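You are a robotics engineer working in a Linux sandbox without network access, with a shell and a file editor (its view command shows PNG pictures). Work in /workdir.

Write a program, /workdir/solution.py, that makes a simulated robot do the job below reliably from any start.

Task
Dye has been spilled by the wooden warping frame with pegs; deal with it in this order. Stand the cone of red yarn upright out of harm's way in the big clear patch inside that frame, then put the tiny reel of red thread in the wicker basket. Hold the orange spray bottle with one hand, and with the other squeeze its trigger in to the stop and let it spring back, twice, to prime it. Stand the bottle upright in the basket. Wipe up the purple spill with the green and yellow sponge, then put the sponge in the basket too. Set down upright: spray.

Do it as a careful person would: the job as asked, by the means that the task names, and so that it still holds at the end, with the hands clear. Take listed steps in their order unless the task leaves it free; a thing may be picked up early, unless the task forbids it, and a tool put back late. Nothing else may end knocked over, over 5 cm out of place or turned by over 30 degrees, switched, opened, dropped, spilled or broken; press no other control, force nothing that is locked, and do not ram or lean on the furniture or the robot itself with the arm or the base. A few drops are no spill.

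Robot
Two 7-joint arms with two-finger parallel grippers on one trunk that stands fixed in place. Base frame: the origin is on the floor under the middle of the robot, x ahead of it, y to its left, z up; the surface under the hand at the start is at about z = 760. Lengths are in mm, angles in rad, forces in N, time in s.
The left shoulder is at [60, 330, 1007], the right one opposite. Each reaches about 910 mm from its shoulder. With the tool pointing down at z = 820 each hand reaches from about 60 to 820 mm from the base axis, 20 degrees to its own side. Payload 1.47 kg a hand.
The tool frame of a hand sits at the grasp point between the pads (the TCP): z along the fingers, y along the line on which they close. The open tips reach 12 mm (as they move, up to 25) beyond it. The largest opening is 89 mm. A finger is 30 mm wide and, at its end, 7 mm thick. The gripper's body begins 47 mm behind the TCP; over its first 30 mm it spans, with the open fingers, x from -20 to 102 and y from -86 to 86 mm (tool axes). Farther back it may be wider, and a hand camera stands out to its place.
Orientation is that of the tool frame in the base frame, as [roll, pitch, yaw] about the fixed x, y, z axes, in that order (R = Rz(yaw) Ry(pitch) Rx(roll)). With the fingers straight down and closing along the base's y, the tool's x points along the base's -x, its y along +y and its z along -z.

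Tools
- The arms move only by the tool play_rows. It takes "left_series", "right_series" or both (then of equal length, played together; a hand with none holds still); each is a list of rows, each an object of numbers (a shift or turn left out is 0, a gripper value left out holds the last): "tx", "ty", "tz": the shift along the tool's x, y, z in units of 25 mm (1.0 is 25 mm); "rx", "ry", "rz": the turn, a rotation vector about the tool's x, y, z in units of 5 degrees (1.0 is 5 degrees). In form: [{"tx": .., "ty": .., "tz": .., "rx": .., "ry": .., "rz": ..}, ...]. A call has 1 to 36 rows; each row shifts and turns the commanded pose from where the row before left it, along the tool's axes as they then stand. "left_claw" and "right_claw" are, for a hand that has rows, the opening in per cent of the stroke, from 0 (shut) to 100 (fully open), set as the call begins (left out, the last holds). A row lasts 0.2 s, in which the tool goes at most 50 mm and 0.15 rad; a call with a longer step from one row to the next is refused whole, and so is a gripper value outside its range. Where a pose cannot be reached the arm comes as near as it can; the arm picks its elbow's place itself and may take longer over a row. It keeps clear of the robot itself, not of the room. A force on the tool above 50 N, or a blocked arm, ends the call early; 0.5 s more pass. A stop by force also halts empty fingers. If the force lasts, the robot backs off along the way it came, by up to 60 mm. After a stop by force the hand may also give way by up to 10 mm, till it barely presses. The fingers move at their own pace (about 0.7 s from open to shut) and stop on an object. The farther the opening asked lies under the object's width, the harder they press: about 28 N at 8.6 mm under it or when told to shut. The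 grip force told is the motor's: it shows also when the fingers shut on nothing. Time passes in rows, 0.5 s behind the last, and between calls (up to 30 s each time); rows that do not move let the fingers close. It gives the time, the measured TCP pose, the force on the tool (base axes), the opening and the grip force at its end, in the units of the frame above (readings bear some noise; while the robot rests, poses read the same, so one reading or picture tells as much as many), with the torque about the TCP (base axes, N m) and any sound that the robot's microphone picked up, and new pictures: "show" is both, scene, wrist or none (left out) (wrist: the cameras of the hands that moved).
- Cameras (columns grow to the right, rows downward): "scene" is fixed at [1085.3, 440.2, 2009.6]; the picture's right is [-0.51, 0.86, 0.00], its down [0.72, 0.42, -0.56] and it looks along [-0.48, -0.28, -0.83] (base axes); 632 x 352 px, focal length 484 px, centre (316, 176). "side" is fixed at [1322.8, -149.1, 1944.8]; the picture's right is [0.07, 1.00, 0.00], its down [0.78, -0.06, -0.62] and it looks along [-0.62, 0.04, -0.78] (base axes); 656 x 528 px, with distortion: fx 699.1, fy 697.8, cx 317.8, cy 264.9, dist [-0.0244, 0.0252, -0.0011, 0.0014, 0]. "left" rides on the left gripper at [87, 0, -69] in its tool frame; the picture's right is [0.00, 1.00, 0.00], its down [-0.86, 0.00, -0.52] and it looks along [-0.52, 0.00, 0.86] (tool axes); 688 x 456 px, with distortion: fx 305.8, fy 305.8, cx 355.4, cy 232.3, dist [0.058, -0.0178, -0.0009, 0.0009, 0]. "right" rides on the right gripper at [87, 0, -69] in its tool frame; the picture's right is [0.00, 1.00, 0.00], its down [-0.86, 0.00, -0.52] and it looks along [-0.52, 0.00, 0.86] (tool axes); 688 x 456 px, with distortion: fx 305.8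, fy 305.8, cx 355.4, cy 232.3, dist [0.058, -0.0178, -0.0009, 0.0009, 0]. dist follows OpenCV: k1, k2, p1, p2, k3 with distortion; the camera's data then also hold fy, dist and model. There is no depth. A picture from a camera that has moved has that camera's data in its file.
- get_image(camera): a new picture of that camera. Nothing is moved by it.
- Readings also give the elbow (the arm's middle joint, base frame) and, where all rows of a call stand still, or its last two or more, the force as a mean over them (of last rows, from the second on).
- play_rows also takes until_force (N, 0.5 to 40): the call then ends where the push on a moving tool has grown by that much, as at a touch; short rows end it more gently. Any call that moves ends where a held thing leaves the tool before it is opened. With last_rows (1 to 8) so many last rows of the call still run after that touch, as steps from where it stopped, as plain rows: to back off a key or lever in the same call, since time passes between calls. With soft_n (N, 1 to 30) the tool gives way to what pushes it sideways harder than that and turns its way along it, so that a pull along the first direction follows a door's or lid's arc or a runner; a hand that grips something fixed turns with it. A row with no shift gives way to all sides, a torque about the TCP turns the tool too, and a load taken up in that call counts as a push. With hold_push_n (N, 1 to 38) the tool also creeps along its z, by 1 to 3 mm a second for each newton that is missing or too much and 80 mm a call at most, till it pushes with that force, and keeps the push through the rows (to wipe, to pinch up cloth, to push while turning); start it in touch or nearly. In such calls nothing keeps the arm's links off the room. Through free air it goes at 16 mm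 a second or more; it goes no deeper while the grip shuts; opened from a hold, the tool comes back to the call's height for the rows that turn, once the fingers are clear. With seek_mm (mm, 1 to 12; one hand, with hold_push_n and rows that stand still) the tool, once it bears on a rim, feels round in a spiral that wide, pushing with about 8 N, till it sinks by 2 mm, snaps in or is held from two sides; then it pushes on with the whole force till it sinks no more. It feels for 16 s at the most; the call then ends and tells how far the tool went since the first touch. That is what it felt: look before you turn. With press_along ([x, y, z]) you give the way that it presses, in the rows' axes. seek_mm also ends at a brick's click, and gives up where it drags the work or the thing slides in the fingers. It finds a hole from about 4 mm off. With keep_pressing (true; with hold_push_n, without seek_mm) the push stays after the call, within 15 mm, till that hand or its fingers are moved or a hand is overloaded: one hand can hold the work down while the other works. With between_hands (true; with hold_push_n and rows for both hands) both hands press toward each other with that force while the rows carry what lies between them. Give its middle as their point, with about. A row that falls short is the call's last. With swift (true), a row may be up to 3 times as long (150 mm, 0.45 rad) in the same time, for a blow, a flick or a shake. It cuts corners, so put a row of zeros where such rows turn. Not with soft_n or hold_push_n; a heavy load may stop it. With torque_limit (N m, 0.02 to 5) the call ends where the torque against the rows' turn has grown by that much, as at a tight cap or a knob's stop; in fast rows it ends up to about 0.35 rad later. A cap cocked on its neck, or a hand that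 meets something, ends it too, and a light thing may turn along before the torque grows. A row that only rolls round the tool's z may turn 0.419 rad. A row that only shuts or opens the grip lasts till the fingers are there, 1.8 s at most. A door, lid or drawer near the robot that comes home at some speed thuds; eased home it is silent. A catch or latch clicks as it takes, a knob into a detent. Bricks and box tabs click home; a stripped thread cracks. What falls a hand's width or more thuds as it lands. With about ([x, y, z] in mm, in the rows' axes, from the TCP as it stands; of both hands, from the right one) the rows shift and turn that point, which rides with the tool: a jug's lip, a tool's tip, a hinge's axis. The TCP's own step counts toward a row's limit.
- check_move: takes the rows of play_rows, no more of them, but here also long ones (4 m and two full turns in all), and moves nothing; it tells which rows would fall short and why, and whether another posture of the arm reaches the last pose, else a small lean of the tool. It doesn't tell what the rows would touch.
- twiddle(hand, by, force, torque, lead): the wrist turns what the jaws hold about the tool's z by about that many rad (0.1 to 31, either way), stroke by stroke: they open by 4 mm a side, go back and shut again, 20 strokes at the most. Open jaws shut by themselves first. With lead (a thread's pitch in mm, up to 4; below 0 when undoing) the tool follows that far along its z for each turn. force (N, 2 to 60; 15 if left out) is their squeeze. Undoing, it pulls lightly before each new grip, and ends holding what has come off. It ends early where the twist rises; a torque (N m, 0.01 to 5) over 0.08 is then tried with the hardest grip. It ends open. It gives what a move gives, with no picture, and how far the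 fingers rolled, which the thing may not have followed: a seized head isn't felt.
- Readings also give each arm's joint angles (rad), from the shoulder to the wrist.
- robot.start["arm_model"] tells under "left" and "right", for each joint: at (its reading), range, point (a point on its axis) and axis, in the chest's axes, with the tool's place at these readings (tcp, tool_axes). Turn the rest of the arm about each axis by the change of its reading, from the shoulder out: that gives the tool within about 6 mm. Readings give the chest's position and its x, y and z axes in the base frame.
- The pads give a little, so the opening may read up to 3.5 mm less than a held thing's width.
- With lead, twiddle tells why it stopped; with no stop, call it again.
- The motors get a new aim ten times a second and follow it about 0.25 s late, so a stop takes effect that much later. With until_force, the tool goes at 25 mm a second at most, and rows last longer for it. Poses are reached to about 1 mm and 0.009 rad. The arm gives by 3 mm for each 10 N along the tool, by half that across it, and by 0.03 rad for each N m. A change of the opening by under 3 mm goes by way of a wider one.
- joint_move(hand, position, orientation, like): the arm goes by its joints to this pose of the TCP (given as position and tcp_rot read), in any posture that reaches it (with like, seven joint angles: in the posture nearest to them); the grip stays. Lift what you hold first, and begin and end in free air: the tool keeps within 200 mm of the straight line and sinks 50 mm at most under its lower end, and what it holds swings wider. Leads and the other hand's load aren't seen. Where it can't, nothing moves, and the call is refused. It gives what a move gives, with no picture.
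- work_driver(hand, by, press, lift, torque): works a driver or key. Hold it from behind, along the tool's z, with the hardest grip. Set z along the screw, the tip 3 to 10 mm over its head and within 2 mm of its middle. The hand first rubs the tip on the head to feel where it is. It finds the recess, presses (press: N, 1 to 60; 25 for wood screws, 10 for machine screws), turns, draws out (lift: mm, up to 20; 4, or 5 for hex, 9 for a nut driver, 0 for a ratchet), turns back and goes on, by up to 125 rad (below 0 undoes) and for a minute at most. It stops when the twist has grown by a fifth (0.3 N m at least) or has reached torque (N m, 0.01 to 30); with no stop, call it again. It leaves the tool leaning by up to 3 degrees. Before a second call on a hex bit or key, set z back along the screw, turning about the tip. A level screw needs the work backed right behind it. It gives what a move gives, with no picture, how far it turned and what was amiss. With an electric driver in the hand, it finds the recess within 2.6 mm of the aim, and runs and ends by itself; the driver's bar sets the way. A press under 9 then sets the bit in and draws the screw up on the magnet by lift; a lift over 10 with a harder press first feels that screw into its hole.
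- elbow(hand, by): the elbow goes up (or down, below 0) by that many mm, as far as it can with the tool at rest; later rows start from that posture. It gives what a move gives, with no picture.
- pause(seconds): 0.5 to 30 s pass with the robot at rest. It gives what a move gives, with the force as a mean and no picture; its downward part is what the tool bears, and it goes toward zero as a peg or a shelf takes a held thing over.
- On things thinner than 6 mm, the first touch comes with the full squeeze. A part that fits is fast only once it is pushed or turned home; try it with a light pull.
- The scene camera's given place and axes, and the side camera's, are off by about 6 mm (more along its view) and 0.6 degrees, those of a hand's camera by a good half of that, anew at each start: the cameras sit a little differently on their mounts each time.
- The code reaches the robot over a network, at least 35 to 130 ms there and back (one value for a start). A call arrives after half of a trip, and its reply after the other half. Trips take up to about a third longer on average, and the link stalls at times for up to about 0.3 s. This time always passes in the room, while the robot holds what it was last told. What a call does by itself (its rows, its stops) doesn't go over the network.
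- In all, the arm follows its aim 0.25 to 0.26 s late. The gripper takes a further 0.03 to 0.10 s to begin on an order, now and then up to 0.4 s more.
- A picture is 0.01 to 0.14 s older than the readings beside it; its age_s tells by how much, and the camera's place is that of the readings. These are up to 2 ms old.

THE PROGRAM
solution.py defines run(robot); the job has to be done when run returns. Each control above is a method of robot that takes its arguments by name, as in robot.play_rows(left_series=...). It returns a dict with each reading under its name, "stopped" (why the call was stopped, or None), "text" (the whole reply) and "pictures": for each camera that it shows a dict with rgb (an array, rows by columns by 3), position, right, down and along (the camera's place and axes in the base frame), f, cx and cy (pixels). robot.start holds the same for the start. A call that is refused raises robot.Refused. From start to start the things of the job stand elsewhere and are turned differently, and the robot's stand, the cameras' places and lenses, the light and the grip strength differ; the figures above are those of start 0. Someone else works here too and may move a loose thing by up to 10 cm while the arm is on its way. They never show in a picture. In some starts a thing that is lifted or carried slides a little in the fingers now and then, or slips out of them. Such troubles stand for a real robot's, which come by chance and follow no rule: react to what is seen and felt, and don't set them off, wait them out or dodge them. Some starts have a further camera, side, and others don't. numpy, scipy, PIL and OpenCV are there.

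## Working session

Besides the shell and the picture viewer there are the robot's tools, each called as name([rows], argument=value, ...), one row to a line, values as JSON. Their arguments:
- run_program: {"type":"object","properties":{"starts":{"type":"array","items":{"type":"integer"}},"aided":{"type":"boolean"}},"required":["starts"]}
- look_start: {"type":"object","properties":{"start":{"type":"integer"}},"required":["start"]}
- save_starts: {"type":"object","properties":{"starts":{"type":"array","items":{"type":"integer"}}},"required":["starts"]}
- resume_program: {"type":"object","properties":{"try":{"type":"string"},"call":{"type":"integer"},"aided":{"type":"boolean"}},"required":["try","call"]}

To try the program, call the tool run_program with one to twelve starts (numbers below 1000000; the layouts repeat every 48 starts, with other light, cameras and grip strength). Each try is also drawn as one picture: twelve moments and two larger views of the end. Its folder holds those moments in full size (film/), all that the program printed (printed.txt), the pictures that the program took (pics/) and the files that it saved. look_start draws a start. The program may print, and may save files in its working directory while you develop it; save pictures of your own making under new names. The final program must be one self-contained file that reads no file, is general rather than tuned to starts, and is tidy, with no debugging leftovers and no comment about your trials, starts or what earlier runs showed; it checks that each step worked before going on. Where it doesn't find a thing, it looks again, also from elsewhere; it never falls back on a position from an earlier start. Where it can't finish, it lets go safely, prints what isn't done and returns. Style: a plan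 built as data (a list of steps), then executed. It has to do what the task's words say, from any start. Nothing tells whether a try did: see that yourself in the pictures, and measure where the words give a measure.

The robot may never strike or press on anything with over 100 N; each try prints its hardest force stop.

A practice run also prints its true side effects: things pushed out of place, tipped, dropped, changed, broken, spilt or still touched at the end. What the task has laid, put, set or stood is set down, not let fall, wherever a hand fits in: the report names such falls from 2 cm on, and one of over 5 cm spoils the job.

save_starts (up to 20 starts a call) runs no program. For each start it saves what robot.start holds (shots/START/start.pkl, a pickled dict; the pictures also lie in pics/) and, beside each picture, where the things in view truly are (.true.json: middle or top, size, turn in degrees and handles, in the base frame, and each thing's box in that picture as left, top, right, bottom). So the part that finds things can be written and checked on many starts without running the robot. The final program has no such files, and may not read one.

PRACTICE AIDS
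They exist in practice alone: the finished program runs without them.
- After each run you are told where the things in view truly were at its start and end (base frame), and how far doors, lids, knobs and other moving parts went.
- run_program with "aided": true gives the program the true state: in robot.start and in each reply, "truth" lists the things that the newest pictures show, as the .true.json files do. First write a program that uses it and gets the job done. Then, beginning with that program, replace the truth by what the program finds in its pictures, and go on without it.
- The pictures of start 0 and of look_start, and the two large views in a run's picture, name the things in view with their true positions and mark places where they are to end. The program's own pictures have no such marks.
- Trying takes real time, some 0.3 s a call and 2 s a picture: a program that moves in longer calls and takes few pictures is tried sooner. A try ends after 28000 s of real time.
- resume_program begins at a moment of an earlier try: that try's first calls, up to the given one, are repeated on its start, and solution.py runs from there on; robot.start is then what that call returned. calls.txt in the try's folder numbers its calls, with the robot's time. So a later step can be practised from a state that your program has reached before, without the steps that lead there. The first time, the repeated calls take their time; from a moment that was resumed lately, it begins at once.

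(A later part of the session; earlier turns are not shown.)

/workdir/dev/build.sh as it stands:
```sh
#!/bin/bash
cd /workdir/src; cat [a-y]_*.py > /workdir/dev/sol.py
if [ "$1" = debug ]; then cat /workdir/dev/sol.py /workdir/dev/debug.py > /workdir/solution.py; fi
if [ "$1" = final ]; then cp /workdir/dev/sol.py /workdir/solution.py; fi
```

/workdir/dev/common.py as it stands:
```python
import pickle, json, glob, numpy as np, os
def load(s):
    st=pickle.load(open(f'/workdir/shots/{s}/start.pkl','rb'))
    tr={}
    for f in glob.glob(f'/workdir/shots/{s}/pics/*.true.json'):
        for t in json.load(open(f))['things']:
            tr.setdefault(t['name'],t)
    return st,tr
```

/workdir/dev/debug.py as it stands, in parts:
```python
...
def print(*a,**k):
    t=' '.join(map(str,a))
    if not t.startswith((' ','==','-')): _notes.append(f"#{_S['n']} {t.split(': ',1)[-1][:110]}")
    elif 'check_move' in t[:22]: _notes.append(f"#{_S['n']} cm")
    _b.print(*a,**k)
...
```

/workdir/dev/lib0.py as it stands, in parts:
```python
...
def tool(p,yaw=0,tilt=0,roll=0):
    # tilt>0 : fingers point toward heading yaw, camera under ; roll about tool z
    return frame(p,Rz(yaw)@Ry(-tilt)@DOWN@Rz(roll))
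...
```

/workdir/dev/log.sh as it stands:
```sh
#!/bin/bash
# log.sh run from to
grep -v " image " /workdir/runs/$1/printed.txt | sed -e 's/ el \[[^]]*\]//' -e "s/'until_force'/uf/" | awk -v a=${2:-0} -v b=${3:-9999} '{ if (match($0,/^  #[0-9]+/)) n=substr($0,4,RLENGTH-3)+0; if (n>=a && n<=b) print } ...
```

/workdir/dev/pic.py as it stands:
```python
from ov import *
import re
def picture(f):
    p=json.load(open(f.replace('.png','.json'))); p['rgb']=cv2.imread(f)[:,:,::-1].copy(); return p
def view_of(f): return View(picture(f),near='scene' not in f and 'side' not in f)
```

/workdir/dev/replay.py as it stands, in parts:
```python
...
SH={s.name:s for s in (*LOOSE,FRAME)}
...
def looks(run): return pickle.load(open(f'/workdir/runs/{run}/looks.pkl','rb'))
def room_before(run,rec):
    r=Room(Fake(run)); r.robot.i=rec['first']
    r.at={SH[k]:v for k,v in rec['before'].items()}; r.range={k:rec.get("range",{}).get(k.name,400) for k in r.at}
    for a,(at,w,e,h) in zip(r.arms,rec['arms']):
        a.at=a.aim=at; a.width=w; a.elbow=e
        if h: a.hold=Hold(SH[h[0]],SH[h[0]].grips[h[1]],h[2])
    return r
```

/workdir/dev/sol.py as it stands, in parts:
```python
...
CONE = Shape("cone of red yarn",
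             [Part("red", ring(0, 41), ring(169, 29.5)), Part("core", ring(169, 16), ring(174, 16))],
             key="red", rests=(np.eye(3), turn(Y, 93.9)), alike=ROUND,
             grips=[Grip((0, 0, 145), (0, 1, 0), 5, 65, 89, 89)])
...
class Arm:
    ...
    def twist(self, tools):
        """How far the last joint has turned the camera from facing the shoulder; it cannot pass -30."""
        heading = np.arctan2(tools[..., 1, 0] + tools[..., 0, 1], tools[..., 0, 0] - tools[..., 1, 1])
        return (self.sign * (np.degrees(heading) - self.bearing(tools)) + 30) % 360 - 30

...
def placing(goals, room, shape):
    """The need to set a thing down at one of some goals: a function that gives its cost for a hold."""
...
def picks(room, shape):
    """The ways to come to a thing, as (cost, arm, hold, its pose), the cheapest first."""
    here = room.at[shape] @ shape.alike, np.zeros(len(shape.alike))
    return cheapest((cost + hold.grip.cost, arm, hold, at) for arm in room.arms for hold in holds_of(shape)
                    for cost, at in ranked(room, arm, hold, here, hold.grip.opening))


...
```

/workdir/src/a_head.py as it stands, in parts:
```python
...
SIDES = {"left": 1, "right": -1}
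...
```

```bash
cd /workdir/dev; grep -n "^==\|^ *done\|FAILED\|^[a-z]" ../runs/021_start29/printed.txt | cut -c1-200; cat q12.py; cat replay.py; cat q11.py
```

```text
1:== find the things, the frame and the spill
11:   done cpu 6s dye 4808 patch [792, -10, 760]
12:== stand the cone of red yarn in the frame's clear patch
35:   done cpu 1s dye 4808 patch [792, -10, 760]
36:== put the reel of red thread in the basket
65:   done cpu 4s dye 4808 patch [792, -10, 760]
66:== prime the spray bottle
127:   done cpu 4s dye 4808 patch [792, -10, 760]
128:== stand the spray bottle in the basket
139:   done cpu 0s dye 4808 patch [792, -10, 760]
140:== wipe up the spill
176:   done cpu 5s dye 0 patch [792, -10, 760]
177:== put the sponge in the basket
334:put the sponge in the basket: the sponge could not be taken
from replay import *
import sys
run=sys.argv[1]; n=int(sys.argv[2])
rec=[r for r in looks(run) if r['n']==n][0]
room=room_before(run,rec); T=true_poses(rec['truth'])
for a in room.arms: a.hold=None
def show(t):
    B=inverse(room.at[BASKET]); g=in_basket(room,SPONGE)
    print(t,len(g[0]),{s.name[:6]:((B@a)[:2,3].round().tolist(),round(np.degrees(np.arctan2(*(B@a)[1::-1,0])))) for s,a in room.at.items() if s in (BOTTLE,REEL)})
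    res=[]
    for arm in room.arms:
        for hold in holds_of(SPONGE):
            if hold.tool[2,2]<-0.6:
                r=ranked(room,arm,hold,g,74)
                if r: res.append((round(r[0][0]),arm.side[0],hold.grip.point[0],hold.grip.back,round(np.degrees(np.arcsin(hold.tool[0,2]))),(B@r[0][1])[:3,3].round().tolist()))
    print('   ',len(res),sorted(res)[:5])
show('est')
for s in (BASKET,BOTTLE,REEL): room.at[s]=T[s]
show('true')
from pic import *
import sol
SH={s.name:s for s in (*LOOSE,FRAME)}
class Fake:
    class Refused(Exception): pass
    def __init__(s,run):
        s.start=load(int(run.split('start')[1])%48)[0]
        s.files=[f for f in sorted(glob.glob(f'/workdir/runs/{run}/pics/*.png')) if not os.path.basename(f).startswith('000_')]
        s.i=0
    def get_image(s,camera):
        f=s.files[s.i]; s.i+=1; assert camera in f,(camera,f); s.last=f
        return {'pictures':{camera:picture(f)}}
def looks(run): return pickle.load(open(f'/workdir/runs/{run}/looks.pkl','rb'))
def room_before(run,rec):
    r=Room(Fake(run)); r.robot.i=rec['first']
    r.at={SH[k]:v for k,v in rec['before'].items()}; r.range={k:rec.get("range",{}).get(k.name,400) for k in r.at}
    for a,(at,w,e,h) in zip(r.arms,rec['arms']):
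        a.at=a.aim=at; a.width=w; a.elbow=e
        if h: a.hold=Hold(SH[h[0]],SH[h[0]].grips[h[1]],h[2])
    return r
from replay import *
import sys
run=sys.argv[1]; sh=SH[[k for k in SH if sys.argv[2] in k][0]]; ims=[]
for n in map(int,sys.argv[3:]):
    rec=[r for r in looks(run) if r['n']==n][0]
    room=room_before(run,rec); old=room.at.get(sh); i0=room.robot.i
    loc=room.locate; V=[]
    def l(s,views):
        if s is sh: V[:]=views
        loc(s,views)
    room.locate=l; room.look(*rec['cams']); new=room.at[sh]
    T=true_poses(rec['truth']).get(sh); row=[]
    for v,f in zip(V,room.robot.files[i0:]):
        u=room.unhidden(sh,old,[v])[0]
        print(n,f[-13:],*[f"{k} {u.score(sh,a):.0f} {np.round(u.agreement(sh,a),2)}" for k,a in (('old',old),('new',new),('true',T)) if a is not None], round(np.linalg.norm(v.origin-old[:3,3])))
        im=overlay(v,straight(picture(f)),[(sh,new)]); im[u.open<.5]//=2
        c=v.project(sh.centre(old)[None])[0][0].astype(int); r=60 if not v.near else 150
        im=cv2.copyMakeBorder(im,900,900,900,900,cv2.BORDER_CONSTANT); c=np.clip(c,-600,1200)+900
        row.append(cv2.resize(im[c[1]-r:c[1]+r,c[0]-r:c[0]+r],(300,300)))
    print('  seen',sh in room.seen,(sh.centre(old)-sh.centre(T)).round() if T is not None else '',(sh.centre(new)-sh.centre(T)).round() if T is not None else '')
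    ims+=row
while len(ims)%4: ims.append(ims[0]*0)
cv2.imwrite('r.png',np.vstack([np.hstack(ims[i:i+4]) for i in range(0,len(ims),4)]))
```

```bash
cd /workdir/dev; bash build.sh debug; python3 q11.py 021_start30 reel 39 41 53 55
```

```text
39 048_right.png old 652 [0.47 1.  ] new 703 [0.51 1.  ] true 402 [0.34 1.  ] 191
  seen True [0. 3. 0.] [-1.  3.  0.]
41 050_right.png old -415 [0.24 1.  ] new -415 [0.24 1.  ] true -682 [0.18 1.  ] 149
  seen False [-1.  3.  0.] [-1.  3.  0.]
53 066_right.png old 678 [0.48 1.  ] new 696 [0.49 1.  ] true 390 [0.32 1.  ] 191
  seen True [-1.  3.  0.] [-1.  3.  0.]
55 068_right.png old -706 [0.19 1.  ] new -706 [0.19 1.  ] true -1098 [0.1 1. ] 148
  seen False [-1.  3.  0.] [-1.  3.  0.]
```

View /workdir/dev/r.png

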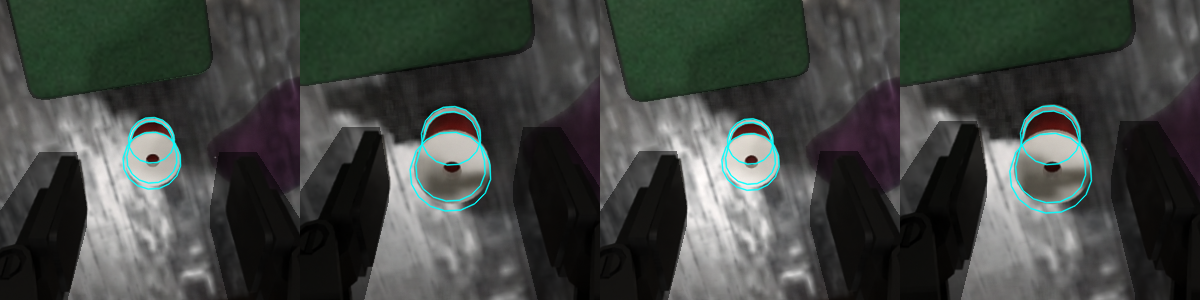

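```bash
cd /workdir/dev; sed -n 176,215p ../runs/021_start29/printed.txt | grep -v " image " | sed -e 's/ el \[[^]]*\]//' | cut -c1-250; python3 - <<'E'
from replay import *
print([r['n'] for r in looks('021_start29')])
E
```

```text
   done cpu 5s dye 0 patch [792, -10, 760]
== put the sponge in the basket
  #147 t=261 r 14r  at [481, -38, 822] tilt 0 w 37.7 g 8 F [-0.6, 0.2, 0.2] [move <travel <set_down]  
     look ('right',) 0.1s: sponge*[480, -38, 791] e[-1, -1, -4] a0  
  #150 t=263 r 4r  at [481, -37, 822] tilt 0 w 37.7 g 8 F [-0.3, -0.1, -0.5] [move <travel <set_down]  
  #151 t=266 r 18r {'until_force': 3.0} at [480, -37, 803] tilt 0 w 37.7 g 9 F [-0.3, -1.5, 1.8] [move <lower <set_down] STOP stopped in row 13 (right hand): the force on the tool changed by as much as was asked; the commanded pose now  
  #152 t=268 r 2r {'right_claw': 94.4} at [480, -37, 803] tilt 0 w 84.5 g 0 F [0.0, -0.4, -0.5] [fingers <let_go <leave]  
  #153 t=270 r 7r  at [480, -38, 858] tilt 0 w 84.5 g 0 F [0.4, -0.5, -0.2] [move <leave <lower]  
  #155 t=273 r 12r  at [480, -36, 1029] tilt 0 w 84.5 g 0 F [-0.1, 1.2, -0.3] [move <back_off <leave]  
     look ('right',) 0.3s: bottle[424, 129, 880] e[0, -3, 0] a2; basket[430, 172, 804] e[-14, -5, 0] a-2; sponge[479, -38, 776] e[0, 0, 0] a-1; reel[490, 137, 790] e[-1, -4, 0]  
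  #158 t=276 r 2r {'right_claw': 94.4} at [480, -36, 1029] tilt 0 w 84.5 g 0 F [-0.7, -1.0, 0.3] [fingers <take <take_for]  
  #159 t=278 r 4r  at [479, -37, 1029] tilt 0 w 84.5 g 0 F [0.0, -0.3, 0.2] [move <travel <take]  
     look ('right',) 0.1s: bottle[424, 129, 880] e[0, -3, 0] a2; basket[430, 172, 804] e[-14, -5, 0] a-2; sponge[479, -38, 776] e[0, 0, 0] a-1; reel[490, 137, 790] e[-1, -4, 0]  
  #161 t=278 r 1r  at [479, -37, 1029] tilt 0 w 84.5 g 0 F [-0.4, 0.6, 0.0] [move <take <take_for]  
  #162 t=286 r 36r {'until_force': 6.0} at [478, -38, 852] tilt 0 w 84.5 g 0 F [-1.1, 0.4, 0.6] [move <feel <take]  
  #163 t=288 r 3r {'until_force': 6.0} at [478, -37, 837] tilt 0 w 84.5 g 0 F [-0.3, 0.3, 0.3] [move <feel <take]  
     look ('right',) 0.1s: sponge[478, -38, 776] e[0, 0, 0] a-1  
  #165 t=290 r 10r {'until_force': 6.0} at [478, -38, 793] tilt 0 w 84.5 g 0 F [-0.6, -0.1, 0.0] [move <feel <take]  
     look ('right',) 0.1s: sponge[479, -38, 776] e[0, 0, 0] a-1  
  #167 t=292 r 2r {'right_claw': 40.4} at [479, -37, 797] tilt 0 w 37.6 g 11 F [-0.7, -0.1, 4.8] [fingers <take <take_for]  
  #168 t=293 r 3r  at [479, -39, 810] tilt 0 w 37.6 g 8 F [-0.7, -0.3, -0.4] [move <take_for <fetch]  
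  #170 t=295 r 4r  at [479, -38, 808] tilt 0 w 37.6 g 8 F [0.3, 0.2, -0.7] [move <travel <set_down]  
     refit d[0, 0, -15] a0
     look ('right',) 0.1s: sponge*[479, -38, 777] e[-1, 0, -5] a-0 HOLD CHANGED 
  #173 t=298 r 4r  at [479, -38, 823] tilt 0 w 37.6 g 9 F [0.4, 0.0, -0.1] [move <travel <set_down]  
  #174 t=301 r 18r {'until_force': 3.0} at [479, -38, 802] tilt 0 w 37.8 g 8 F [-0.7, -0.7, 2.0] [move <lower <set_down] STOP stopped in row 14 (right hand): the force on the tool changed by as much as was asked; the commanded pose now  
  #175 t=302 r 2r {'right_claw': 94.4} at [479, -38, 801] tilt 0 w 84.1 g 0 F [-0.6, 0.9, -0.2] [fingers <let_go <leave]  
  #176 t=304 r 7r  at [479, -38, 856] tilt 0 w 84.1 g 0 F [0.7, 0.1, 0.1] [move <leave <lower]  
  #178 t=308 r 12r  at [479, -38, 1031] tilt 0 w 84.1 g 0 F [0.3, -0.1, -1.1] [move <back_off <leave]  
     look ('right',) 0.1s: bottle[424, 129, 880] e[0, -3, 0] a2; basket[430, 172, 804] e[-14, -5, 0] a-2; sponge[478, -39, 776] e[-1, -1, 0] a0; reel[490, 137, 790] e[-1, -4, 0]  
  #181 t=310 r 2r {'right_claw': 94.4} at [479, -37, 1031] tilt 0 w 84.1 g 0 F [-0.9, -0.3, 0.3] [fingers <take <take_for]  
[0, 7, 11, 14, 16, 21, 27, 31, 35, 38, 40, 45, 52, 56, 60, 63, 65, 70, 76, 81, 84, 86, 110, 117, 120, 121, 125, 129, 131, 144, 145, 148, 156, 160, 164, 166, 171, 179, 183, 187, 189, 194, 202, 206, 210, 212, 218, 226, 230, 234, 236, 241, 249, 253, 257, 259, 264, 272, 276, 280, 282, 287, 290, 298, 302, 306, 308, 314, 322, 326, 330, 332, 338, 346, 350, 354, 356, 361, 369, 373, 377, 379, 384, 392, 396, 400]
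```

```bash
cd /workdir/dev; grep -v " image " ../runs/021_start29/printed.txt | sed -e 's/ el \[[^]]*\]//' | awk '/^  #[0-9]+/{n=$1} /look/{ if (match($0,/basket\[[^;]*/)) print n, $2,$3, substr($0,RSTART,RLENGTH)}' | head -40; ./log.sh 021_start29 104 146 200; python3 q12.py 021_start29 156
```

```text
 ('scene', 'left', basket[443, 174, 804] e[-1, -3, 0] a1
#4 ('scene', 'left', basket[443, 174, 804] e[-1, -3, 0] a1
#10 ('right',) 0.1s: basket[446, 176, 804] e[2, -1, 0] a-0  
#13 ('right',) 0.1s: basket[446, 175, 804] e[2, -2, 0] a-0  
#15 ('right',) 0.1s: basket[446, 175, 804] e[2, -2, 0] a-0  
#28 ('scene', 'left', basket[446, 175, 804] e[2, -2, 0] a-0
#34 ('left',) 0.2s: basket[448, 180, 804] e[4, 3, 0] a-0
#44 ('left',) 0.1s: basket[447, 174, 804] e[3, -3, 0] a0
#51 ('left',) 0.1s: basket[448, 175, 804] e[4, -2, 0] a0
#53 ('scene', 'left', basket[448, 175, 804] e[4, -2, 0] a0
#59 ('right',) 0.1s: basket[448, 175, 804] e[4, -2, 0] a0
#62 ('right',) 0.1s: basket[448, 175, 804] e[4, -2, 0] a0
#69 ('right',) 0.1s: basket[441, 175, 804] e[-3, -2, 0] a0
#75 ('right',) 0.1s: basket[441, 175, 804] e[-3, -2, 0] a0
#80 ('left',) 0.1s: basket[441, 175, 804] e[-3, -2, 0] a0
#83 ('left',) 0.1s: basket[441, 175, 804] e[-3, -2, 0] a0
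#85 ('left',) 0.1s: basket[445, 178, 804] e[1, 1, 0] a3
#109 ('left',) 0.1s: basket[445, 178, 804] e[1, 1, 0] a3
#116 ('left',) 0.1s: basket[447, 176, 804] e[3, -1, 0] a0
#119 ('right',) 0.1s: basket[447, 176, 804] e[3, -1, 0] a0
#119 ('left',) 0.2s: basket[447, 176, 804] e[3, -1, 0] a0
#143 ('right',) 0.3s: basket[444, 175, 804] e[0, -2, 0] a2
#143 ('left',) 0.2s: basket[444, 175, 804] e[0, -2, 0] a2
#155 ('right',) 0.3s: basket[430, 172, 804] e[-14, -5, 0] a-2
#159 ('right',) 0.1s: basket[430, 172, 804] e[-14, -5, 0] a-2
#178 ('right',) 0.1s: basket[430, 172, 804] e[-14, -5, 0] a-2
#182 ('right',) 0.1s: basket[430, 172, 804] e[-14, -5, 0] a-2
#201 ('right',) 0.1s: basket[430, 172, 804] e[-14, -5, 0] a-2
#205 ('right',) 0.1s: basket[430, 172, 804] e[-14, -5, 0] a-2
#225 ('right',) 0.1s: basket[430, 172, 804] e[-14, -5, 0] a-2
#229 ('right',) 0.1s: basket[430, 172, 804] e[-14, -5, 0] a-2
#248 ('right',) 0.1s: basket[430, 172, 804] e[-14, -5, 0] a-2
#252 ('right',) 0.1s: basket[430, 172, 804] e[-14, -5, 0] a-2
#271 ('right',) 0.1s: basket[430, 172, 804] e[-14, -5, 0] a-2
#275 ('right',) 0.1s: basket[430, 172, 804] e[-14, -5, 0] a-2
#284 ('scene', 'left', basket[430, 172, 804] e[-14, -5, 0] a-2
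#297 ('right',) 0.1s: basket[430, 172, 804] e[-14, -5, 0] a-2
#301 ('right',) 0.1s: basket[430, 172, 804] e[-14, -5, 0] a-2
#321 ('right',) 0.1s: basket[430, 172, 804] e[-14, -5, 0] a-2
#325 ('right',) 0.1s: basket[430, 172, 804] e[-14, -5, 0] a-2
  #104 t=177 r 8r  at [412, -140, 932] tilt 90 w 88.7 g 0 F [-0.5, 0.0, 0.6] [move <prime]  
     refit d[0, 0, 0] a0
  #106 t=179 r 6r  at [413, -140, 1134] tilt 90 w 88.7 g 0 F [0.4, 0.2, -0.6] [move <prime]  
  #107 t=182 r 15r  at [349, -511, 1100] tilt 0 w 88.7 g 0 F [0.3, 0.4, 1.0] [move <travel]  
   done cpu 4s dye 4808 patch [792, -10, 760]
== stand the spray bottle in the basket
  #109 t=186 l 14r  at [416, 135, 1088] tilt 10 w 24.2 g 28 F [0.8, -0.7, -5.9] [move <travel]  
     look ('left',) 0.1s: bottle*[423, 131, 986] e[0, 0, 0] a0; basket[445, 178, 804] e[1, 1, 0] a3; reel[493, 141, 790] e[2, 0, 0]  
  #112 t=188 l 4r  at [416, 135, 1088] tilt 10 w 24.2 g 28 F [0.4, 0.3, -4.6] [move <travel]  
  #113 t=192 l 19r {uf: 4.0} at [416, 135, 998] tilt 10 w 24.2 g 28 F [0.3, 0.1, -5.1] [move <lower]  
  #114 t=194 l 18r {uf: 3.0} at [416, 135, 983] tilt 10 w 24.2 g 27 F [0.8, 0.3, -5.4] [move <lower] TOUCH
  #115 t=196 l 2r {'left_claw': 78.7} at [416, 135, 983] tilt 10 w 69.7 g 0 F [0.5, 0.7, 0.9] [fingers <let_go]  
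  #116 t=197 l 4r  at [416, 135, 1030] tilt 10 w 69.7 g 0 F [0.4, -0.5, 0.6] [move <back_off]  
     look ('left',) 0.1s: bottle[427, 129, 880] e[3, -3, 0] a0; basket[447, 176, 804] e[3, -1, 0] a0; reel[494, 139, 790] e[3, -2, 0]  
   done cpu 0s dye 4808 patch [792, -10, 760]
== wipe up the spill
  #118 t=202 l 19r  at [349, 510, 1099] tilt 1 w 69.7 g 0 F [0.4, -0.2, 0.1] [move <travel]  
  #119 t=206 r 17r  at [500, -173, 1071] tilt 15 w 88.7 g 0 F [-0.2, 0.0, 0.5] [move <travel]  
     look ('right',) 0.1s: basket[447, 176, 804] e[3, -1, 0] a0; sponge[430, -270, 776] e[5, 1, 0] a1  
     look ('left',) 0.2s: bottle[427, 129, 880] e[3, -3, 0] a0; basket[447, 176, 804] e[3, -1, 0] a0; sponge[427, -274, 776] e[2, -3, 0] a8  
  #123 t=211 r 2r {'right_claw': 94.4} at [501, -173, 1071] tilt 15 w 83.5 g 0 F [0.3, -0.4, -0.1] [fingers <take]  
  #124 t=213 r 7r  at [427, -274, 1030] tilt 0 w 83.5 g 0 F [0.5, -0.2, 0.6] [move <travel]  
     look ('right',) 0.1s: sponge[425, -271, 776] e[0, 0, 0] a-0  
  #126 t=214 r 2r  at [425, -272, 1030] tilt 0 w 83.5 g 0 F [0.2, 0.1, -0.4] [move <take]  
  #127 t=222 r 36r {uf: 6.0} at [425, -272, 853] tilt 0 w 83.5 g 0 F [-0.2, 0.0, 0.2] [move <feel]  
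  #128 t=224 r 3r {uf: 6.0} at [425, -271, 839] tilt 0 w 83.5 g 0 F [-0.3, -0.3, 0.3] [move <feel]  
     look ('right',) 0.1s: sponge[425, -271, 776] e[0, 0, 0] a-0  
  #130 t=226 r 10r {uf: 6.0} at [425, -272, 793] tilt 0 w 83.5 g 0 F [0.0, 0.4, -0.2] [move <feel]  
     look ('right',) 0.1s: sponge[425, -271, 776] e[0, 0, 0] a0  
  #132 t=228 r 2r {'right_claw': 40.4} at [427, -271, 797] tilt 0 w 37.8 g 10 F [-0.3, -0.4, 5.9] [fingers <take]  
  #133 t=230 r 3r  at [425, -272, 811] tilt 0 w 38.3 g 8 F [-0.3, 0.6, 0.1] [move <take_for]  
  #134 t=233 r 11r  at [510, -97, 824] tilt 0 w 38.3 g 8 F [0.0, 0.2, 1.3] [move <travel]  
  #135 t=236 r 17r {uf: 3.0} at [511, -97, 802] tilt 0 w 37.7 g 9 F [-0.3, -0.2, 2.8] [move <wipe] TOUCH
  #136 t=239 r 13r {'hold_push_n': 6.0} at [570, -203, 797] tilt 0 w 38.1 g 10 F [-0.7, 3.5, 4.5] [move <wipe]  
  #137 t=240 r 3r {'hold_push_n': 6.0} at [555, -217, 797] tilt 0 w 38.1 g 10 F [1.6, 2.8, 4.9] [move <wipe]  
  #138 t=243 r 13r {'hold_push_n': 6.0} at [490, -113, 795] tilt 0 w 38.1 g 10 F [1.8, -4.2, 6.4] [move <wipe]  
  #139 t=246 r 13r {'hold_push_n': 6.0} at [549, -210, 795] tilt 0 w 38.1 g 10 F [-1.3, 3.6, 5.2] [move <wipe]  
  #140 t=248 r 3r {'hold_push_n': 6.0} at [571, -208, 795] tilt 1 w 38.4 g 11 F [-3.7, -0.6, 7.6] [move <wipe]  
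  #141 t=251 r 13r {'hold_push_n': 6.0} at [513, -100, 796] tilt 0 w 37.9 g 10 F [1.8, -3.4, 6.6] [move <wipe]  
  #142 t=253 r 5r  at [511, -98, 833] tilt 0 w 37.7 g 9 F [-0.1, -1.0, -0.1] [move <wipe]  
  #143 t=256 r 12r  at [490, -171, 960] tilt 15 w 37.7 g 8 F [0.1, 0.4, -0.5] [move <travel]  
     refit d[3, 1, -15] a0
     look ('right',) 0.3s: basket[444, 175, 804] e[0, -2, 0] a2; sponge*[496, -169, 930] sl15 e[0, 0, -5] HOLD CHANGED 
     look ('left',) 0.2s: bottle[427, 129, 880] e[3, -3, 0] a0; basket[444, 175, 804] e[0, -2, 0] a2; sponge*[496, -169, 930] sl15 e[0, 0, -5]  
   done cpu 5s dye 0 patch [792, -10, 760]
== put the sponge in the basket
est 550 {'spray ': ([-37.0, 31.0], -134), 'reel o': ([-43.0, -44.0], 44)}
    25 [(85, 'l', 0, 25, 0, [20.0, -14.0, 28.0]), (88, 'l', -15, 25, 0, [18.0, -18.0, 22.0]), (88, 'l', 15, 25, 10, [22.0, -15.0, 22.0]), (91, 'l', 0, 25, 10, [23.0, -23.0, 21.0]), (91, 'l', 0, 25, 20, [20.0, -20.0, 28.0])]
true 580 {'spray ': ([-32.0, -36.0], -42), 'reel o': ([42.0, -41.0], -123)}
    24 [(83, 'l', 0, 25, 0, [14.0, 20.0, 28.0]), (85, 'l', -15, 25, 0, [18.0, 18.0, 22.0]), (87, 'l', 15, 25, 10, [15.0, 22.0, 22.0]), (91, 'l', 0, 25, 10, [23.0, 23.0, 21.0]), (91, 'l', 0, 25, 20, [20.0, 20.0, 28.0])]
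```

```bash
cd /workdir/dev; cat > q13.py <<'E'
from replay import *
import sys
run=sys.argv[1]; n=int(sys.argv[2]); sh=SH[[k for k in SH if sys.argv[3] in k][0]]
rec=[r for r in looks(run) if r['n']==n][0]
room=room_before(run,rec)
for a in room.arms: a.hold=None
print({s.name[:8]:a[:3,3].round().tolist() for s,a in room.at.items()})
need=placing(in_basket if sh is not CONE else in_patch,room,sh)
for c,arm,hold,at in picks(room,sh)[:70]:
    print(round(c),arm.side,hold.grip.point[0],hold.grip.back,round(np.degrees(np.arcsin(hold.tool[0,2]))),round(arm.twist(at@hold.tool)),need(arm,hold))
E
python3 q13.py 021_start29 160 sponge
```

```text
{'cone of ': [791.0, -11.0, 760.0], 'spray bo': [416.0, 134.0, 768.0], 'wicker b': [430.0, 172.0, 760.0], 'sponge': [479.0, -38.0, 760.0], 'reel of ': [490.0, 137.0, 768.0], 'warping ': [679.0, -98.0, 760.0]}
0 right 0 16 0 185 inf
1 right 0 16 -10 186 inf
3 right -15 16 0 185 inf
3 right 0 25 0 185 inf
3 right 15 16 0 186 inf
4 right 0 16 -20 187 inf
4 right -15 16 -10 186 inf
4 right 0 25 -10 186 inf
4 right 15 16 -10 186 inf
5 right 0 16 10 185 inf
6 right -15 25 0 185 inf
6 right 15 25 0 186 inf
7 right -15 16 -20 186 inf
7 right 0 25 -20 187 inf
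7 right 15 16 -20 187 inf
7 right -15 25 -10 186 inf
7 right 15 25 -10 186 inf
8 right 0 25 10 185 inf
8 right 15 16 10 185 inf
8 right -15 16 10 185 inf
9 left 0 16 -20 260 inf
9 left 15 16 -10 257 inf
9 left 15 16 -20 261 inf
10 right -15 25 -20 186 inf
10 right 15 25 -20 187 inf
10 left 0 25 -20 260 inf
10 left 15 25 -10 257 inf
11 right 15 25 10 185 inf
11 right 0 25 -30 187 inf
11 right -15 25 10 185 inf
13 left 15 25 -20 262 inf
14 right -15 25 -30 187 inf
15 right 15 25 -30 188 inf
15 left 0 25 -30 265 inf
16 left -15 16 10 77 inf
17 left -15 25 10 77 inf
18 left -15 25 -30 263 inf
18 left -15 16 20 81 inf
18 left 0 16 20 80 inf
19 right 15 16 20 185 inf
19 left 15 25 -30 266 inf
19 left 0 25 20 80 inf
19 right 0 25 -40 188 inf
20 right -15 25 -40 188 inf
20 right 0 16 20 185 inf
20 left 15 16 0 252 inf
21 left -15 25 20 82 inf
21 left 0 25 -10 255 inf
23 right 15 25 20 185 inf
23 left 0 25 -40 269 inf
23 left 15 25 0 252 inf
24 right 0 25 20 185 inf
24 left 0 25 30 85 inf
24 left 0 16 -10 255 inf
25 left -15 16 0 72 inf
25 right 15 25 -40 189 inf
25 left -15 25 -40 267 inf
27 left -15 25 30 86 inf
27 left -15 25 -20 259 inf
27 left 15 25 -40 271 inf
28 left 15 25 30 83 inf
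28 left -15 25 0 72 inf
28 left 0 25 10 75 inf
29 right 0 25 -50 189 inf
29 right -15 25 -50 189 inf
30 right -15 16 20 184 inf
32 left 0 16 10 75 inf
32 left 0 25 40 89 inf
32 left 0 25 -50 273 inf
34 right 15 25 -50 190 inf
```

```bash
cd /workdir/dev; python3 q11.py 021_start29 basket 156 160 144 86
```

```text
156 185_right.png old 22090 [0.99 0.48] new 22763 [0.97 0.55] true 21709 [0.99 0.48] 394
  seen True [-0. -2. -0.] [-14.  -5.  -0.]
160 189_right.png old 22487 [0.97 0.53] new 22487 [0.97 0.53] true 21305 [0.99 0.48] 398
  seen True [-14.  -5.  -0.] [-14.  -5.  -0.]
144 172_right.png old 6310 [0.95 0.31] new 6542 [0.96 0.31] true 6341 [0.98 0.31] 447
  seen True [ 3. -1. -0.] [-0. -2. -0.]
86 /104_left.png old 42667 [0.96 0.85] new 43992 [0.98 0.85] true 43571 [0.98 0.85] 375
  seen True [-3. -2. -0.] [ 1.  1. -0.]
```

View /workdir/dev/r.png

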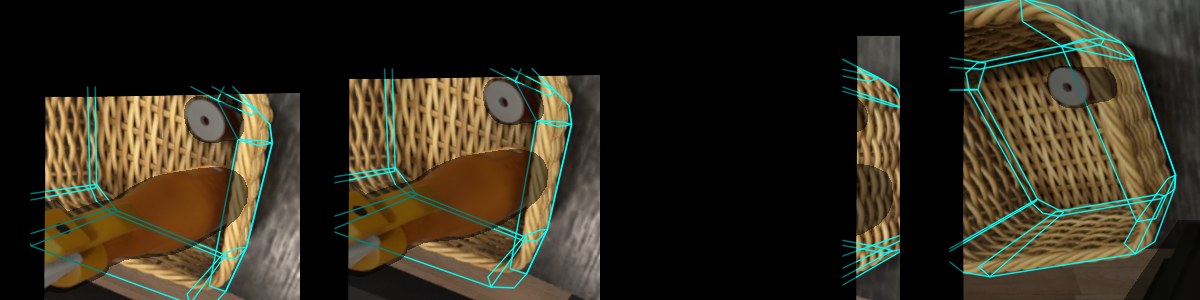

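```bash
cd /workdir/dev; grep -v " image " ../runs/021_start25/printed.txt | sed -E "s, <[a-z_]+\],],; s,STOP stopped in row [0-9]+ .[a-z]+ hand.: the force on the tool ch.*,TOUCH," | cut -c1-230 | sed -n 8,85p
```

```text
   done cpu 6s dye 5072 patch [802, 15, 760]
== stand the cone of red yarn in the frame's clear patch
  #9 t=24 l 2r {'left_claw': 100.0} at [349, 510, 1100] tilt 0 w 89.0 g 0 F [0.4, -0.1, -0.1] el [-10, 289, 1293] [fingers <take]  
  #10 t=29 l 21r  at [512, -34, 1030] tilt 40 w 89.0 g 0 F [-0.7, 1.0, 0.6] el [85, 303, 1300] [move <travel]  
     look ('left',) 0.1s: cone[514, -45, 847] e[1, -4, 0]; sponge[399, -100, 776] e[2, -2, 0] a1; reel[388, -327, 782] e[2, 3, 0]  
  #12 t=30 l 1r  at [511, -42, 1030] tilt 40 w 89.0 g 0 F [0.0, -0.2, 0.4] el [91, 300, 1301] [move <take]  
  #13 t=34 l 16r {'until_force': 6.0} at [511, -42, 954] tilt 40 w 89.0 g 0 F [-0.1, -0.2, -0.3] el [128, 288, 1293] [move <feel]  
     look ('left',) 0.1s: cone[514, -45, 847] e[1, -4, 0]; sponge[400, -99, 776] e[3, -1, 0] a1; reel[388, -327, 782] e[2, 3, 0]  
  #15 t=37 l 10r {'until_force': 6.0} at [510, -41, 909] tilt 40 w 89.0 g 0 F [0.4, -0.5, -0.2] el [153, 278, 1286] [move <feel]  
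     look ('left',) 0.1s: cone[514, -45, 847] e[1, -4, 0]; sponge[396, -100, 776] e[-1, -2, 0] a4  
  #17 t=38 l 1r {'until_force': 6.0} at [512, -42, 909] tilt 40 w 89.0 g 0 F [-0.1, -0.1, -0.4] el [158, 277, 1286] [move <feel]  
  #18 t=39 l 2r {'left_claw': 0.0} at [512, -42, 909] tilt 40 w 64.4 g 21 F [-0.4, 0.3, 0.8] el [157, 277, 1282] [fingers <take]  
  #19 t=40 l 3r  at [513, -43, 927] tilt 40 w 63.6 g 2 F [-0.3, 0.3, -0.1] el [145, 282, 1290] [move <take_for]  
  #20 t=41 l 2r {'left_claw': 0.0} at [513, -43, 927] tilt 41 w 61.9 g 20 F [0.5, -0.9, 2.8] el [144, 281, 1290] [fingers <check_grip]  
stand the cone of red yarn in the frame's clear patch: the cone of red yarn slid in the fingers
     refit d[1, -1, -16] a0
     look ('scene', 'left', 'right') 0.7s: cone*[516, -46, 849] e[4, -3, 2]; bottle[514, -587, 872] e[8, -4, 0] a1; basket[468, 139, 804] e[0, 1, 0] a-0; sponge[397, -101, 776] e[0, -3, 0] a1; reel[386, -334, 782] e[0, -4, 0] HOLD
  #25 t=45 l 27r  at [513, -44, 1056] tilt 41 w 0.1 g 15 F [-0.8, -0.1, 3.0] el [85, 304, 1302] [move <travel] STOP stopped in row 8 (left hand): the held thing left the tool; the commanded pose is now the measured one 
  #26 t=46 l 2r {'left_claw': 0.0} at [512, -44, 1050] tilt 40 w 0.1 g 15 F [-1.0, 0.4, -0.2] el [86, 299, 1300] [fingers <check_grip]  
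stand the cone of red yarn in the frame's clear patch: the cone of red yarn slipped out of the fingers
  #27 t=50 l 21r  at [350, 510, 1097] tilt 0 w 0.1 g 16 F [0.6, 0.4, -0.3] el [-13, 291, 1293] [move <travel]  
     look ('scene', 'left', 'right') 0.4s: cone[521, -46, 847] e[4, -2, 0]; bottle[514, -587, 872] e[8, -4, 0] a1; basket[468, 139, 804] e[0, 1, 0] a-0; sponge[397, -101, 776] e[0, -3, 0] a1; reel[391, -328, 782] e[5, 2, 0]  
  #32 t=53 l 2r {'left_claw': 100.0} at [350, 509, 1097] tilt 0 w 89.0 g 0 F [0.3, -0.4, 0.4] el [-13, 291, 1293] [fingers <take]  
  #33 t=58 l 21r  at [521, -42, 1030] tilt 40 w 89.0 g 0 F [-0.2, 0.2, 1.0] el [98, 296, 1300] [move <travel]  
     look ('left',) 0.1s: cone[519, -47, 847] e[2, -3, 0]; sponge[397, -101, 776] e[0, -3, 0] a1; reel[386, -332, 782] e[0, -2, 0]  
  #35 t=58 l 1r  at [516, -44, 1029] tilt 40 w 89.0 g 0 F [-0.2, 0.1, -0.4] el [93, 298, 1301] [move <take]  
  #36 t=62 l 16r {'until_force': 6.0} at [514, -45, 954] tilt 40 w 89.0 g 0 F [-0.6, -0.3, -0.4] el [131, 284, 1294] [move <feel]  
     look ('left',) 0.1s: cone[519, -48, 847] e[2, -4, 0]; sponge[401, -99, 776] e[4, -1, 0] a2; reel[385, -335, 782] e[-1, -5, 0]  
  #38 t=65 l 9r {'until_force': 6.0} at [517, -45, 907] tilt 40 w 89.0 g 0 F [0.6, 0.1, 0.6] el [161, 274, 1280] [move <feel]  
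     look ('left',) 0.1s: cone[520, -48, 847] e[3, -4, 0]; sponge[401, -101, 776] e[4, -3, 0] a-2  
  #40 t=66 l 2r {'left_claw': 0.0} at [517, -45, 908] tilt 41 w 64.3 g 21 F [-0.4, 1.3, 1.7] el [161, 274, 1280] [fingers <take]  
  #41 t=68 l 3r  at [517, -44, 924] tilt 41 w 64.3 g 21 F [-0.9, 0.0, -2.0] el [148, 278, 1289] [move <take_for]  
  #43 t=74 l 27r  at [800, 17, 923] tilt 40 w 64.3 g 21 F [-0.2, 0.5, -0.6] el [300, 249, 1165] [move <travel]  
     look ('left',) 0.1s: cone*[803, 15, 862] e[3, -3, 0]  
  #46 t=76 l 4r  at [800, 17, 923] tilt 40 w 64.3 g 21 F [-0.3, 0.2, -0.4] el [300, 249, 1165] [move <travel]  
  #47 t=78 l 18r {'until_force': 3.0} at [801, 17, 908] tilt 40 w 64.3 g 21 F [0.0, -0.1, 0.8] el [301, 251, 1160] [move <lower] TOUCH
  #48 t=80 l 2r {'left_claw': 100.0} at [801, 17, 908] tilt 40 w 88.9 g 0 F [-0.5, 0.0, 0.3] el [301, 251, 1160] [fingers <let_go]  
  #49 t=82 l 9r  at [802, 17, 1030] tilt 40 w 88.9 g 0 F [0.0, 1.0, 0.7] el [285, 251, 1182] [move <back_off]  
     look ('left',) 0.1s: cone[803, 16, 847] e[3, -3, 0]  
   done cpu 2s dye 5072 patch [802, 15, 760]
== put the reel of red thread in the basket
  #51 t=87 l 20r  at [349, 509, 1103] tilt 0 w 88.9 g 0 F [-0.3, -0.4, 0.0] el [-47, 367, 1282] [move <travel]  
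     look ('scene', 'left', 'right') 0.3s: cone[803, 16, 847] e[3, -3, 0]; bottle[514, -587, 872] e[8, -4, 0] a1; basket[468, 139, 804] e[0, 1, 0] a-0; sponge[401, -101, 776] e[4, -3, 0] a-2; reel[385, -335, 782] e[-1, -5, 0]  
  #56 t=90 r 2r {'right_claw': 67.4} at [350, -509, 1101] tilt 0 w 59.9 g 0 F [0.4, -0.4, -0.3] el [-42, -357, 1285] [fingers <take]  
  #57 t=96 r 28r  at [386, -341, 1031] tilt 20 w 59.9 g 0 F [0.0, -0.3, -0.3] el [13, -560, 1185] [move <travel]  
     look ('right',) 0.1s: sponge[401, -101, 776] e[4, -3, 0] a-2; reel[383, -330, 782] e[-3, 0, 0]  
  #59 t=97 r 1r  at [385, -340, 1031] tilt 20 w 59.9 g 0 F [-0.3, 0.4, 0.8] el [13, -560, 1185] [move <take]  
  #60 t=105 r 36r {'until_force': 6.0} at [385, -339, 851] tilt 20 w 59.9 g 0 F [0.0, 0.3, -0.1] el [22, -581, 1162] [move <feel]  
     look ('right',) 0.1s: reel[383, -330, 782] e[-3, 0, 0]  
  #62 t=108 r 10r {'until_force': 6.0} at [385, -339, 806] tilt 20 w 59.9 g 0 F [-0.2, -0.4, 1.0] el [38, -583, 1163] [move <feel]  
     look ('right',) 0.1s: reel[384, -331, 782] e[-2, -1, 0]  
  #64 t=109 r 2r {'right_claw': 0.0} at [385, -339, 807] tilt 20 w 27.2 g 21 F [0.2, -0.2, 0.8] el [38, -583, 1163] [fingers <take]  
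  #65 t=110 r 3r  at [386, -339, 822] tilt 20 w 27.2 g 21 F [0.5, 0.2, -0.5] el [33, -579, 1166] [move <take_for]  
  #67 t=117 r 29r  at [493, 179, 891] tilt 20 w 27.2 g 21 F [0.3, 1.0, 0.6] el [343, -302, 1096] [move <travel]  
     look ('right',) 0.1s: basket[468, 142, 804] e[0, 4, 0] a0; reel*[498, 187, 866] e[0, 1, 0]  
  #69 check_move right hand would fall short: row 5 (row 5: joint 1 at its end (1 is at the shoulder); short by 66.0 mm and 0.0 rad; another posture of the arm reaches the last pose)
  #71 t=119 r 4r  at [490, 177, 892] tilt 20 w 27.2 g 20 F [-0.1, -0.5, -1.8] el [344, -301, 1097] [move <travel]  
  #72 t=122 r 13r {'until_force': 4.0} at [490, 176, 828] tilt 20 w 27.2 g 21 F [-0.6, 0.1, 0.0] el [348, -302, 1072] [move <lower]  
  #73 t=125 r 18r {'until_force': 3.0} at [491, 176, 815] tilt 20 w 27.2 g 20 F [0.4, -0.4, 1.0] el [347, -304, 1069] [move <lower] TOUCH
  #74 t=126 r 2r {'right_claw': 56.2} at [491, 176, 815] tilt 20 w 50.3 g 0 F [0.2, -0.2, -0.2] el [347, -304, 1069] [fingers <let_go]  
  #75 t=129 r 15r  at [492, 175, 955] tilt 20 w 50.3 g 0 F [0.7, 0.9, -0.1] el [331, -297, 1136] [move <back_off]  
put the reel of red thread in the basket: the right arm fell short
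  #76 t=130 r 2r {'right_claw': 61.8} at [492, 175, 955] tilt 20 w 55.2 g 0 F [-0.5, -0.4, 0.4] el [331, -297, 1136] [fingers <recover]  
  #77 t=131 r 6r  at [492, 174, 968] tilt 20 w 55.2 g 0 F [-0.4, 0.2, -0.5] el [325, -299, 1139] [move <back_off]  
put the reel of red thread in the basket: the right arm fell short
  #78 t=132 r 2r {'right_claw': 62.0} at [492, 174, 968] tilt 20 w 55.2 g 0 F [0.1, -0.4, -0.1] el [325, -299, 1139] [fingers <recover]  
  #79 t=133 r 5r  at [492, 174, 972] tilt 20 w 55.2 g 0 F [0.2, 1.1, 0.2] el [322, -298, 1143] [move <back_off]  
put the reel of red thread in the basket: the right arm fell short
  #80 t=134 r 2r {'right_claw': 62.0} at [492, 174, 972] tilt 20 w 55.2 g 0 F [0.4, 0.6, 0.4] el [322, -298, 1143] [fingers <recover]  
  #81 t=135 r 4r  at [495, 172, 988] tilt 20 w 55.2 g 0 F [-0.8, 0.4, 0.1] el [324, -299, 1142] [move <back_off]  
put the reel of red thread in the basket: the right arm fell short
  #82 t=136 r 2r {'right_claw': 62.0} at [495, 172, 988] tilt 20 w 55.2 g 0 F [-0.3, -0.3, -0.1] el [324, -299, 1142] [fingers <recover]  
  #83 t=136 r 3r  at [496, 171, 997] tilt 20 w 55.2 g 0 F [0.2, 0.5, -0.1] el [321, -301, 1148] [move <back_off]  
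put the reel of red thread in the basket: the right arm fell short
  #84 t=138 r 2r {'right_claw': 62.0} at [496, 171, 997] tilt 20 w 55.2 g 0 F [-1.0, 0.0, -0.5] el [321, -301, 1148] [fingers <recover]  
  #85 t=138 r 3r  at [498, 169, 1010] tilt 20 w 55.2 g 0 F [-0.2, -0.7, -0.4] el [318, -294, 1150] [move <back_off]  
put the reel of red thread in the basket: the right arm fell short
  #86 t=139 r 2r {'right_claw': 62.0} at [498, 169, 1010] tilt 20 w 55.2 g 0 F [-0.9, 0.2, -0.4] el [318, -294, 1150] [fingers <recover]  
```

```bash
cd /workdir/dev; python3 - <<'E'
from replay import *
s=load(25)[0]
for side in SIDES:
    m=s['arm_model'][side]
    for k,v in m.items(): print(side,k,v)
print(s['chest position'],s['chest axes'],s.keys())
E
grep -h "check_move" ../runs/02*/printed.txt ../runs/01[5-9]*/printed.txt | sed -E 's/.*check_move //' | cut -c1-200 | sort | uniq -c | sort -rn | head -30; ls; sed -n 1,60p mock.py
```

```text
left at [0.77685, -0.22148, 0.06632, 1.68546, 0.01466, 1.67726, -2.29877]
left range [[-3.05433, 3.05433], [-2.02458, 2.05949], [-3.05433, 3.05433], [-0.05236, 3.15905], [-3.05433, 3.05433], [-1.65806, 3.10669], [-3.05433, 3.05433]]
left point [[60.0, 330.0, 0.0], [60.0, 330.0, 0.0], [14.1, 375.1, 285.8], [48.1, 336.8, 297.4], [268.3, 87.9, 410.8], [268.3, 87.9, 410.8], [318.9, 31.2, 313.8]]
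left axis [[0.0, 0.0, -1.0], [0.701, 0.7132, 0.0], [0.1567, -0.154, -0.9756], [0.7455, 0.6663, 0.0145], [-0.6615, 0.7424, -0.1062], [0.7466, 0.6652, 0.0], [0.0001, -0.0001, 1.0]]
left slides [False, False, False, False, False, False, False]
left tcp [318.9, 31.2, 164.0]
left tool_axes [[-1.0, 0.0002, 0.0001], [0.0002, 1.0, 0.0001], [-0.0001, 0.0001, -1.0]]
right at [1.54723, -0.76079, -0.89151, 1.94203, -0.57247, 1.71252, -2.41554]
right range [[-3.05433, 3.05433], [-2.02458, 2.05949], [-3.05433, 3.05433], [-0.05236, 3.15905], [-3.05433, 3.05433], [-1.65806, 3.10669], [-3.05433, 3.05433]]
right point [[60.0, -330.0, 0.0], [60.0, -330.0, 0.0], [55.2, -532.0, 212.2], [96.6, -509.0, 235.0], [371.3, -321.6, 347.7], [371.3, -321.6, 347.7], [428.2, -271.2, 250.7]]
right axis [[0.0, 0.0, 1.0], [-0.9997, 0.0236, 0.0], [-0.0163, -0.6893, 0.7243], [-0.6147, 0.5782, 0.5364], [0.7407, 0.6569, 0.1409], [-0.6635, 0.7482, 0.0002], [-0.0004, 0.0, -1.0]]
right slides [False, False, False, False, False, False, False]
right tcp [428.1, -271.2, 100.9]
right tool_axes [[-1.0, 0.0005, 0.0004], [0.0005, 1.0, 0.0], [-0.0004, 0.0, -1.0]]
[-0.1, -0.0, 1006.9] [[1.0, -0.0002, 0.0], [0.0002, 1.0, 0.0], [0.0, 0.0, 1.0]] dict_keys(['stopped', 'text', 'clock', 'left_position', 'left_tcp_rot', 'left_contact_force', 'left_moment', 'left_gripper_width', 'left_grasp_force', 'left_joint angles', 'left_elbow', 'right_position', 'right_tcp_rot', 'right_contact_force', 'right_moment', 'right_gripper_width', 'right_grasp_force', 'right_joint angles', 'right_elbow', 'chest position', 'chest axes', 'pictures', 'arm_model'])
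      1 right hand would fall short: row 7 (row 7: joint 2, 4 at its end (1 is at the shoulder); short by 60.0 mm and 0.0 rad; another posture of the arm reaches the last pose)
      1 right hand would fall short: row 6, 7 (row 6: joint 2, 4 at its end (1 is at the shoulder); short by 58.0 mm and 0.0 rad; no clear posture reaches the last pose from here; it does with the tool turned
      1 right hand would fall short: row 5 (row 5: joint 1 at its end (1 is at the shoulder); short by 66.0 mm and 0.0 rad; another posture of the arm reaches the last pose)
      1 right hand would fall short: row 4, 5, 6 (row 4: joint 1 at its end (1 is at the shoulder); short by 40.0 mm and 0.122 rad; another posture of the arm reaches the last pose)
build.sh
colours.py
common.py
crop.png
crop.py
d1.py
d2.py
debug.py
e1.py
e2.py
e3.py
e4.py
e5.py
e6.py
e7.py
e8.py
ed.py
lib0.py
list.py
log.sh
m0.txt
m0_old.txt
m1.txt
m1_old.txt
m_scene.png
m_side.png
mock.py
mont.py
msum.sh
ov.py
pic.py
q1.py
q10.py
q11.py
q12.py
q13.py
q2.py
q3.py
q4.py
q5.py
q6.py
q7.py
q8.py
q9.py
r.png
r2.png
rect.py
replay.py
s1.png
s2.png
sheet.py
sol.py
src_013
t1.py
t2.py
t3.py
t4.py
t5.py
t6.py
t7.py
import sol, sys, time, warnings; warnings.simplefilter("ignore")
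from sol import *
from ov import true_poses
from common import load
class Mock:
    class Refused(Exception): pass
    def __init__(s,n):
        st,tr=load(n); s.start=st; s.T=true_poses(tr); s.log=[]
        if BOTTLE not in s.T: s.T[BOTTLE]=BOTTLE.resting(np.array([259.,-203]),float(sys.argv[3]) if len(sys.argv)>3 else -50,BOTTLE.rests[1])
        if BOTTLE.leans(s.T[BOTTLE]):
            b=s.T[BOTTLE]; s.T[BOTTLE]=min((BOTTLE.resting(BOTTLE.centre(b),h,r) for h in range(360) for r in BOTTLE.rests),key=lambda a:angle(a,b))
        s.at={h:pose(st[h+'_position'],Rotation.from_euler('xyz',st[h+'_tcp_rot']).as_matrix()) for h in SIDES}
        s.w={h:89. for h in SIDES}; s.held={h:None for h in SIDES}; s.calls=0; s.rowsn=0; s.pics=0; s.mingap=99
        F=s.T[FRAME]; g=level_grid((-185,-115),(-110,-10),0).reshape(-1,3); s.dye=placed(F,g)
    def reply(s,stopped=None):
        r={'stopped':stopped,'text':'click'}
        for h in SIDES:
            r[h+'_position']=s.at[h][:3,3]; r[h+'_tcp_rot']=Rotation.from_matrix(s.at[h][:3,:3]).as_euler('xyz'); r[h+'_gripper_width']=s.w[h]
            r[h+'_grasp_force']=20 if s.held[h] else 0; r[h+'_elbow']=[100,SIDES[h]*330,1300]; r[h+'_contact_force']=[0,0,0]; r[h+'_mean force']=[0,0,0]
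        return r
    def check_move(s,**k): s.calls+=1; return {'text':'every row is in reach'}
    def pause(s,**k): return s.reply()
    def play_rows(s,until_force=None,hold_push_n=None,**k):
        s.calls+=1
        h='left' if 'left_series' in k else 'right'
        assert len(k[h+'_series'])<=36
        if h+'_claw' in k:
            w=k[h+'_claw']*.89
            if s.held[h] and w>s.w[h]+3: s.log.append(f'{h[0]} puts {s.held[h][0].name[:4]}'); s.held[h]=None
            if not s.held[h]:
                s.w[h]=w
                o='left' if h=='right' else 'right'
                if w<39:
                    if s.held[o]: s.w[h]=52
                    else:
                        for shape in (CONE,REEL,BOTTLE,SPONGE):
                            for hold in holds_of(shape):
                                for a in s.T[shape]@shape.alike@hold.tool:
                                    if distance(a,s.at[h])<2 and angle(a,s.at[h])<2 and not s.held[h]:
                                        s.held[h]=(shape,inverse(s.at[h])@s.T[shape]); s.w[h]=hold.grip.width
                                        s.log.append(f'{h[0]} takes {shape.name[:4]}({slant(-s.at[h][:3,2]):.0f},{hold.grip.point[0]},{hold.grip.back})')
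        for r in k[h+'_series']:
            s.rowsn+=1
            t=np.array([r.get(a,0) for a in('tx','ty','tz')])*25; rv=np.radians([r.get(a,0)*5 for a in('rx','ry','rz')])
            assert np.linalg.norm(t)<=50 and np.linalg.norm(rv)<=.15,(t,rv)
            s.at[h]=s.at[h]@pose(t,Rotation.from_rotvec(rv).as_matrix())
            arm=s.room.arms[h=='right']; tw=arm.twist(s.at[h]); 
            if not -12<tw<315 or arm.stretch(s.at[h])>645: s.log.append(f'!!{h} twist {tw:.0f} stretch {arm.stretch(s.at[h]):.0f} at {s.at[h][:3,3].round()}')
            if s.held[h]:
                shape,rel=s.held[h]; s.T[shape]=s.at[h]@rel
                under=s.room.floor_at(shape.centre(s.T[shape]))-shape.heights(s.T[shape]).min()
                if until_force and under>0:
                    s.at[h]=shifted(s.at[h],under*Z); s.T[shape]=s.at[h]@rel
                    return s.reply('stopped: as was asked')
                if hold_push_n: s.dye=s.dye[:0]
        return s.reply()
def look(room,*cams,pictures=None):
    m=room.robot; m.room=room; m.pics+=len(cams); room.seen=set()
    for shape in LOOSE:
        if not room.holder(shape): room.at[shape]=m.T[shape]; room.range[shape]=300; room.seen.add(shape)
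```

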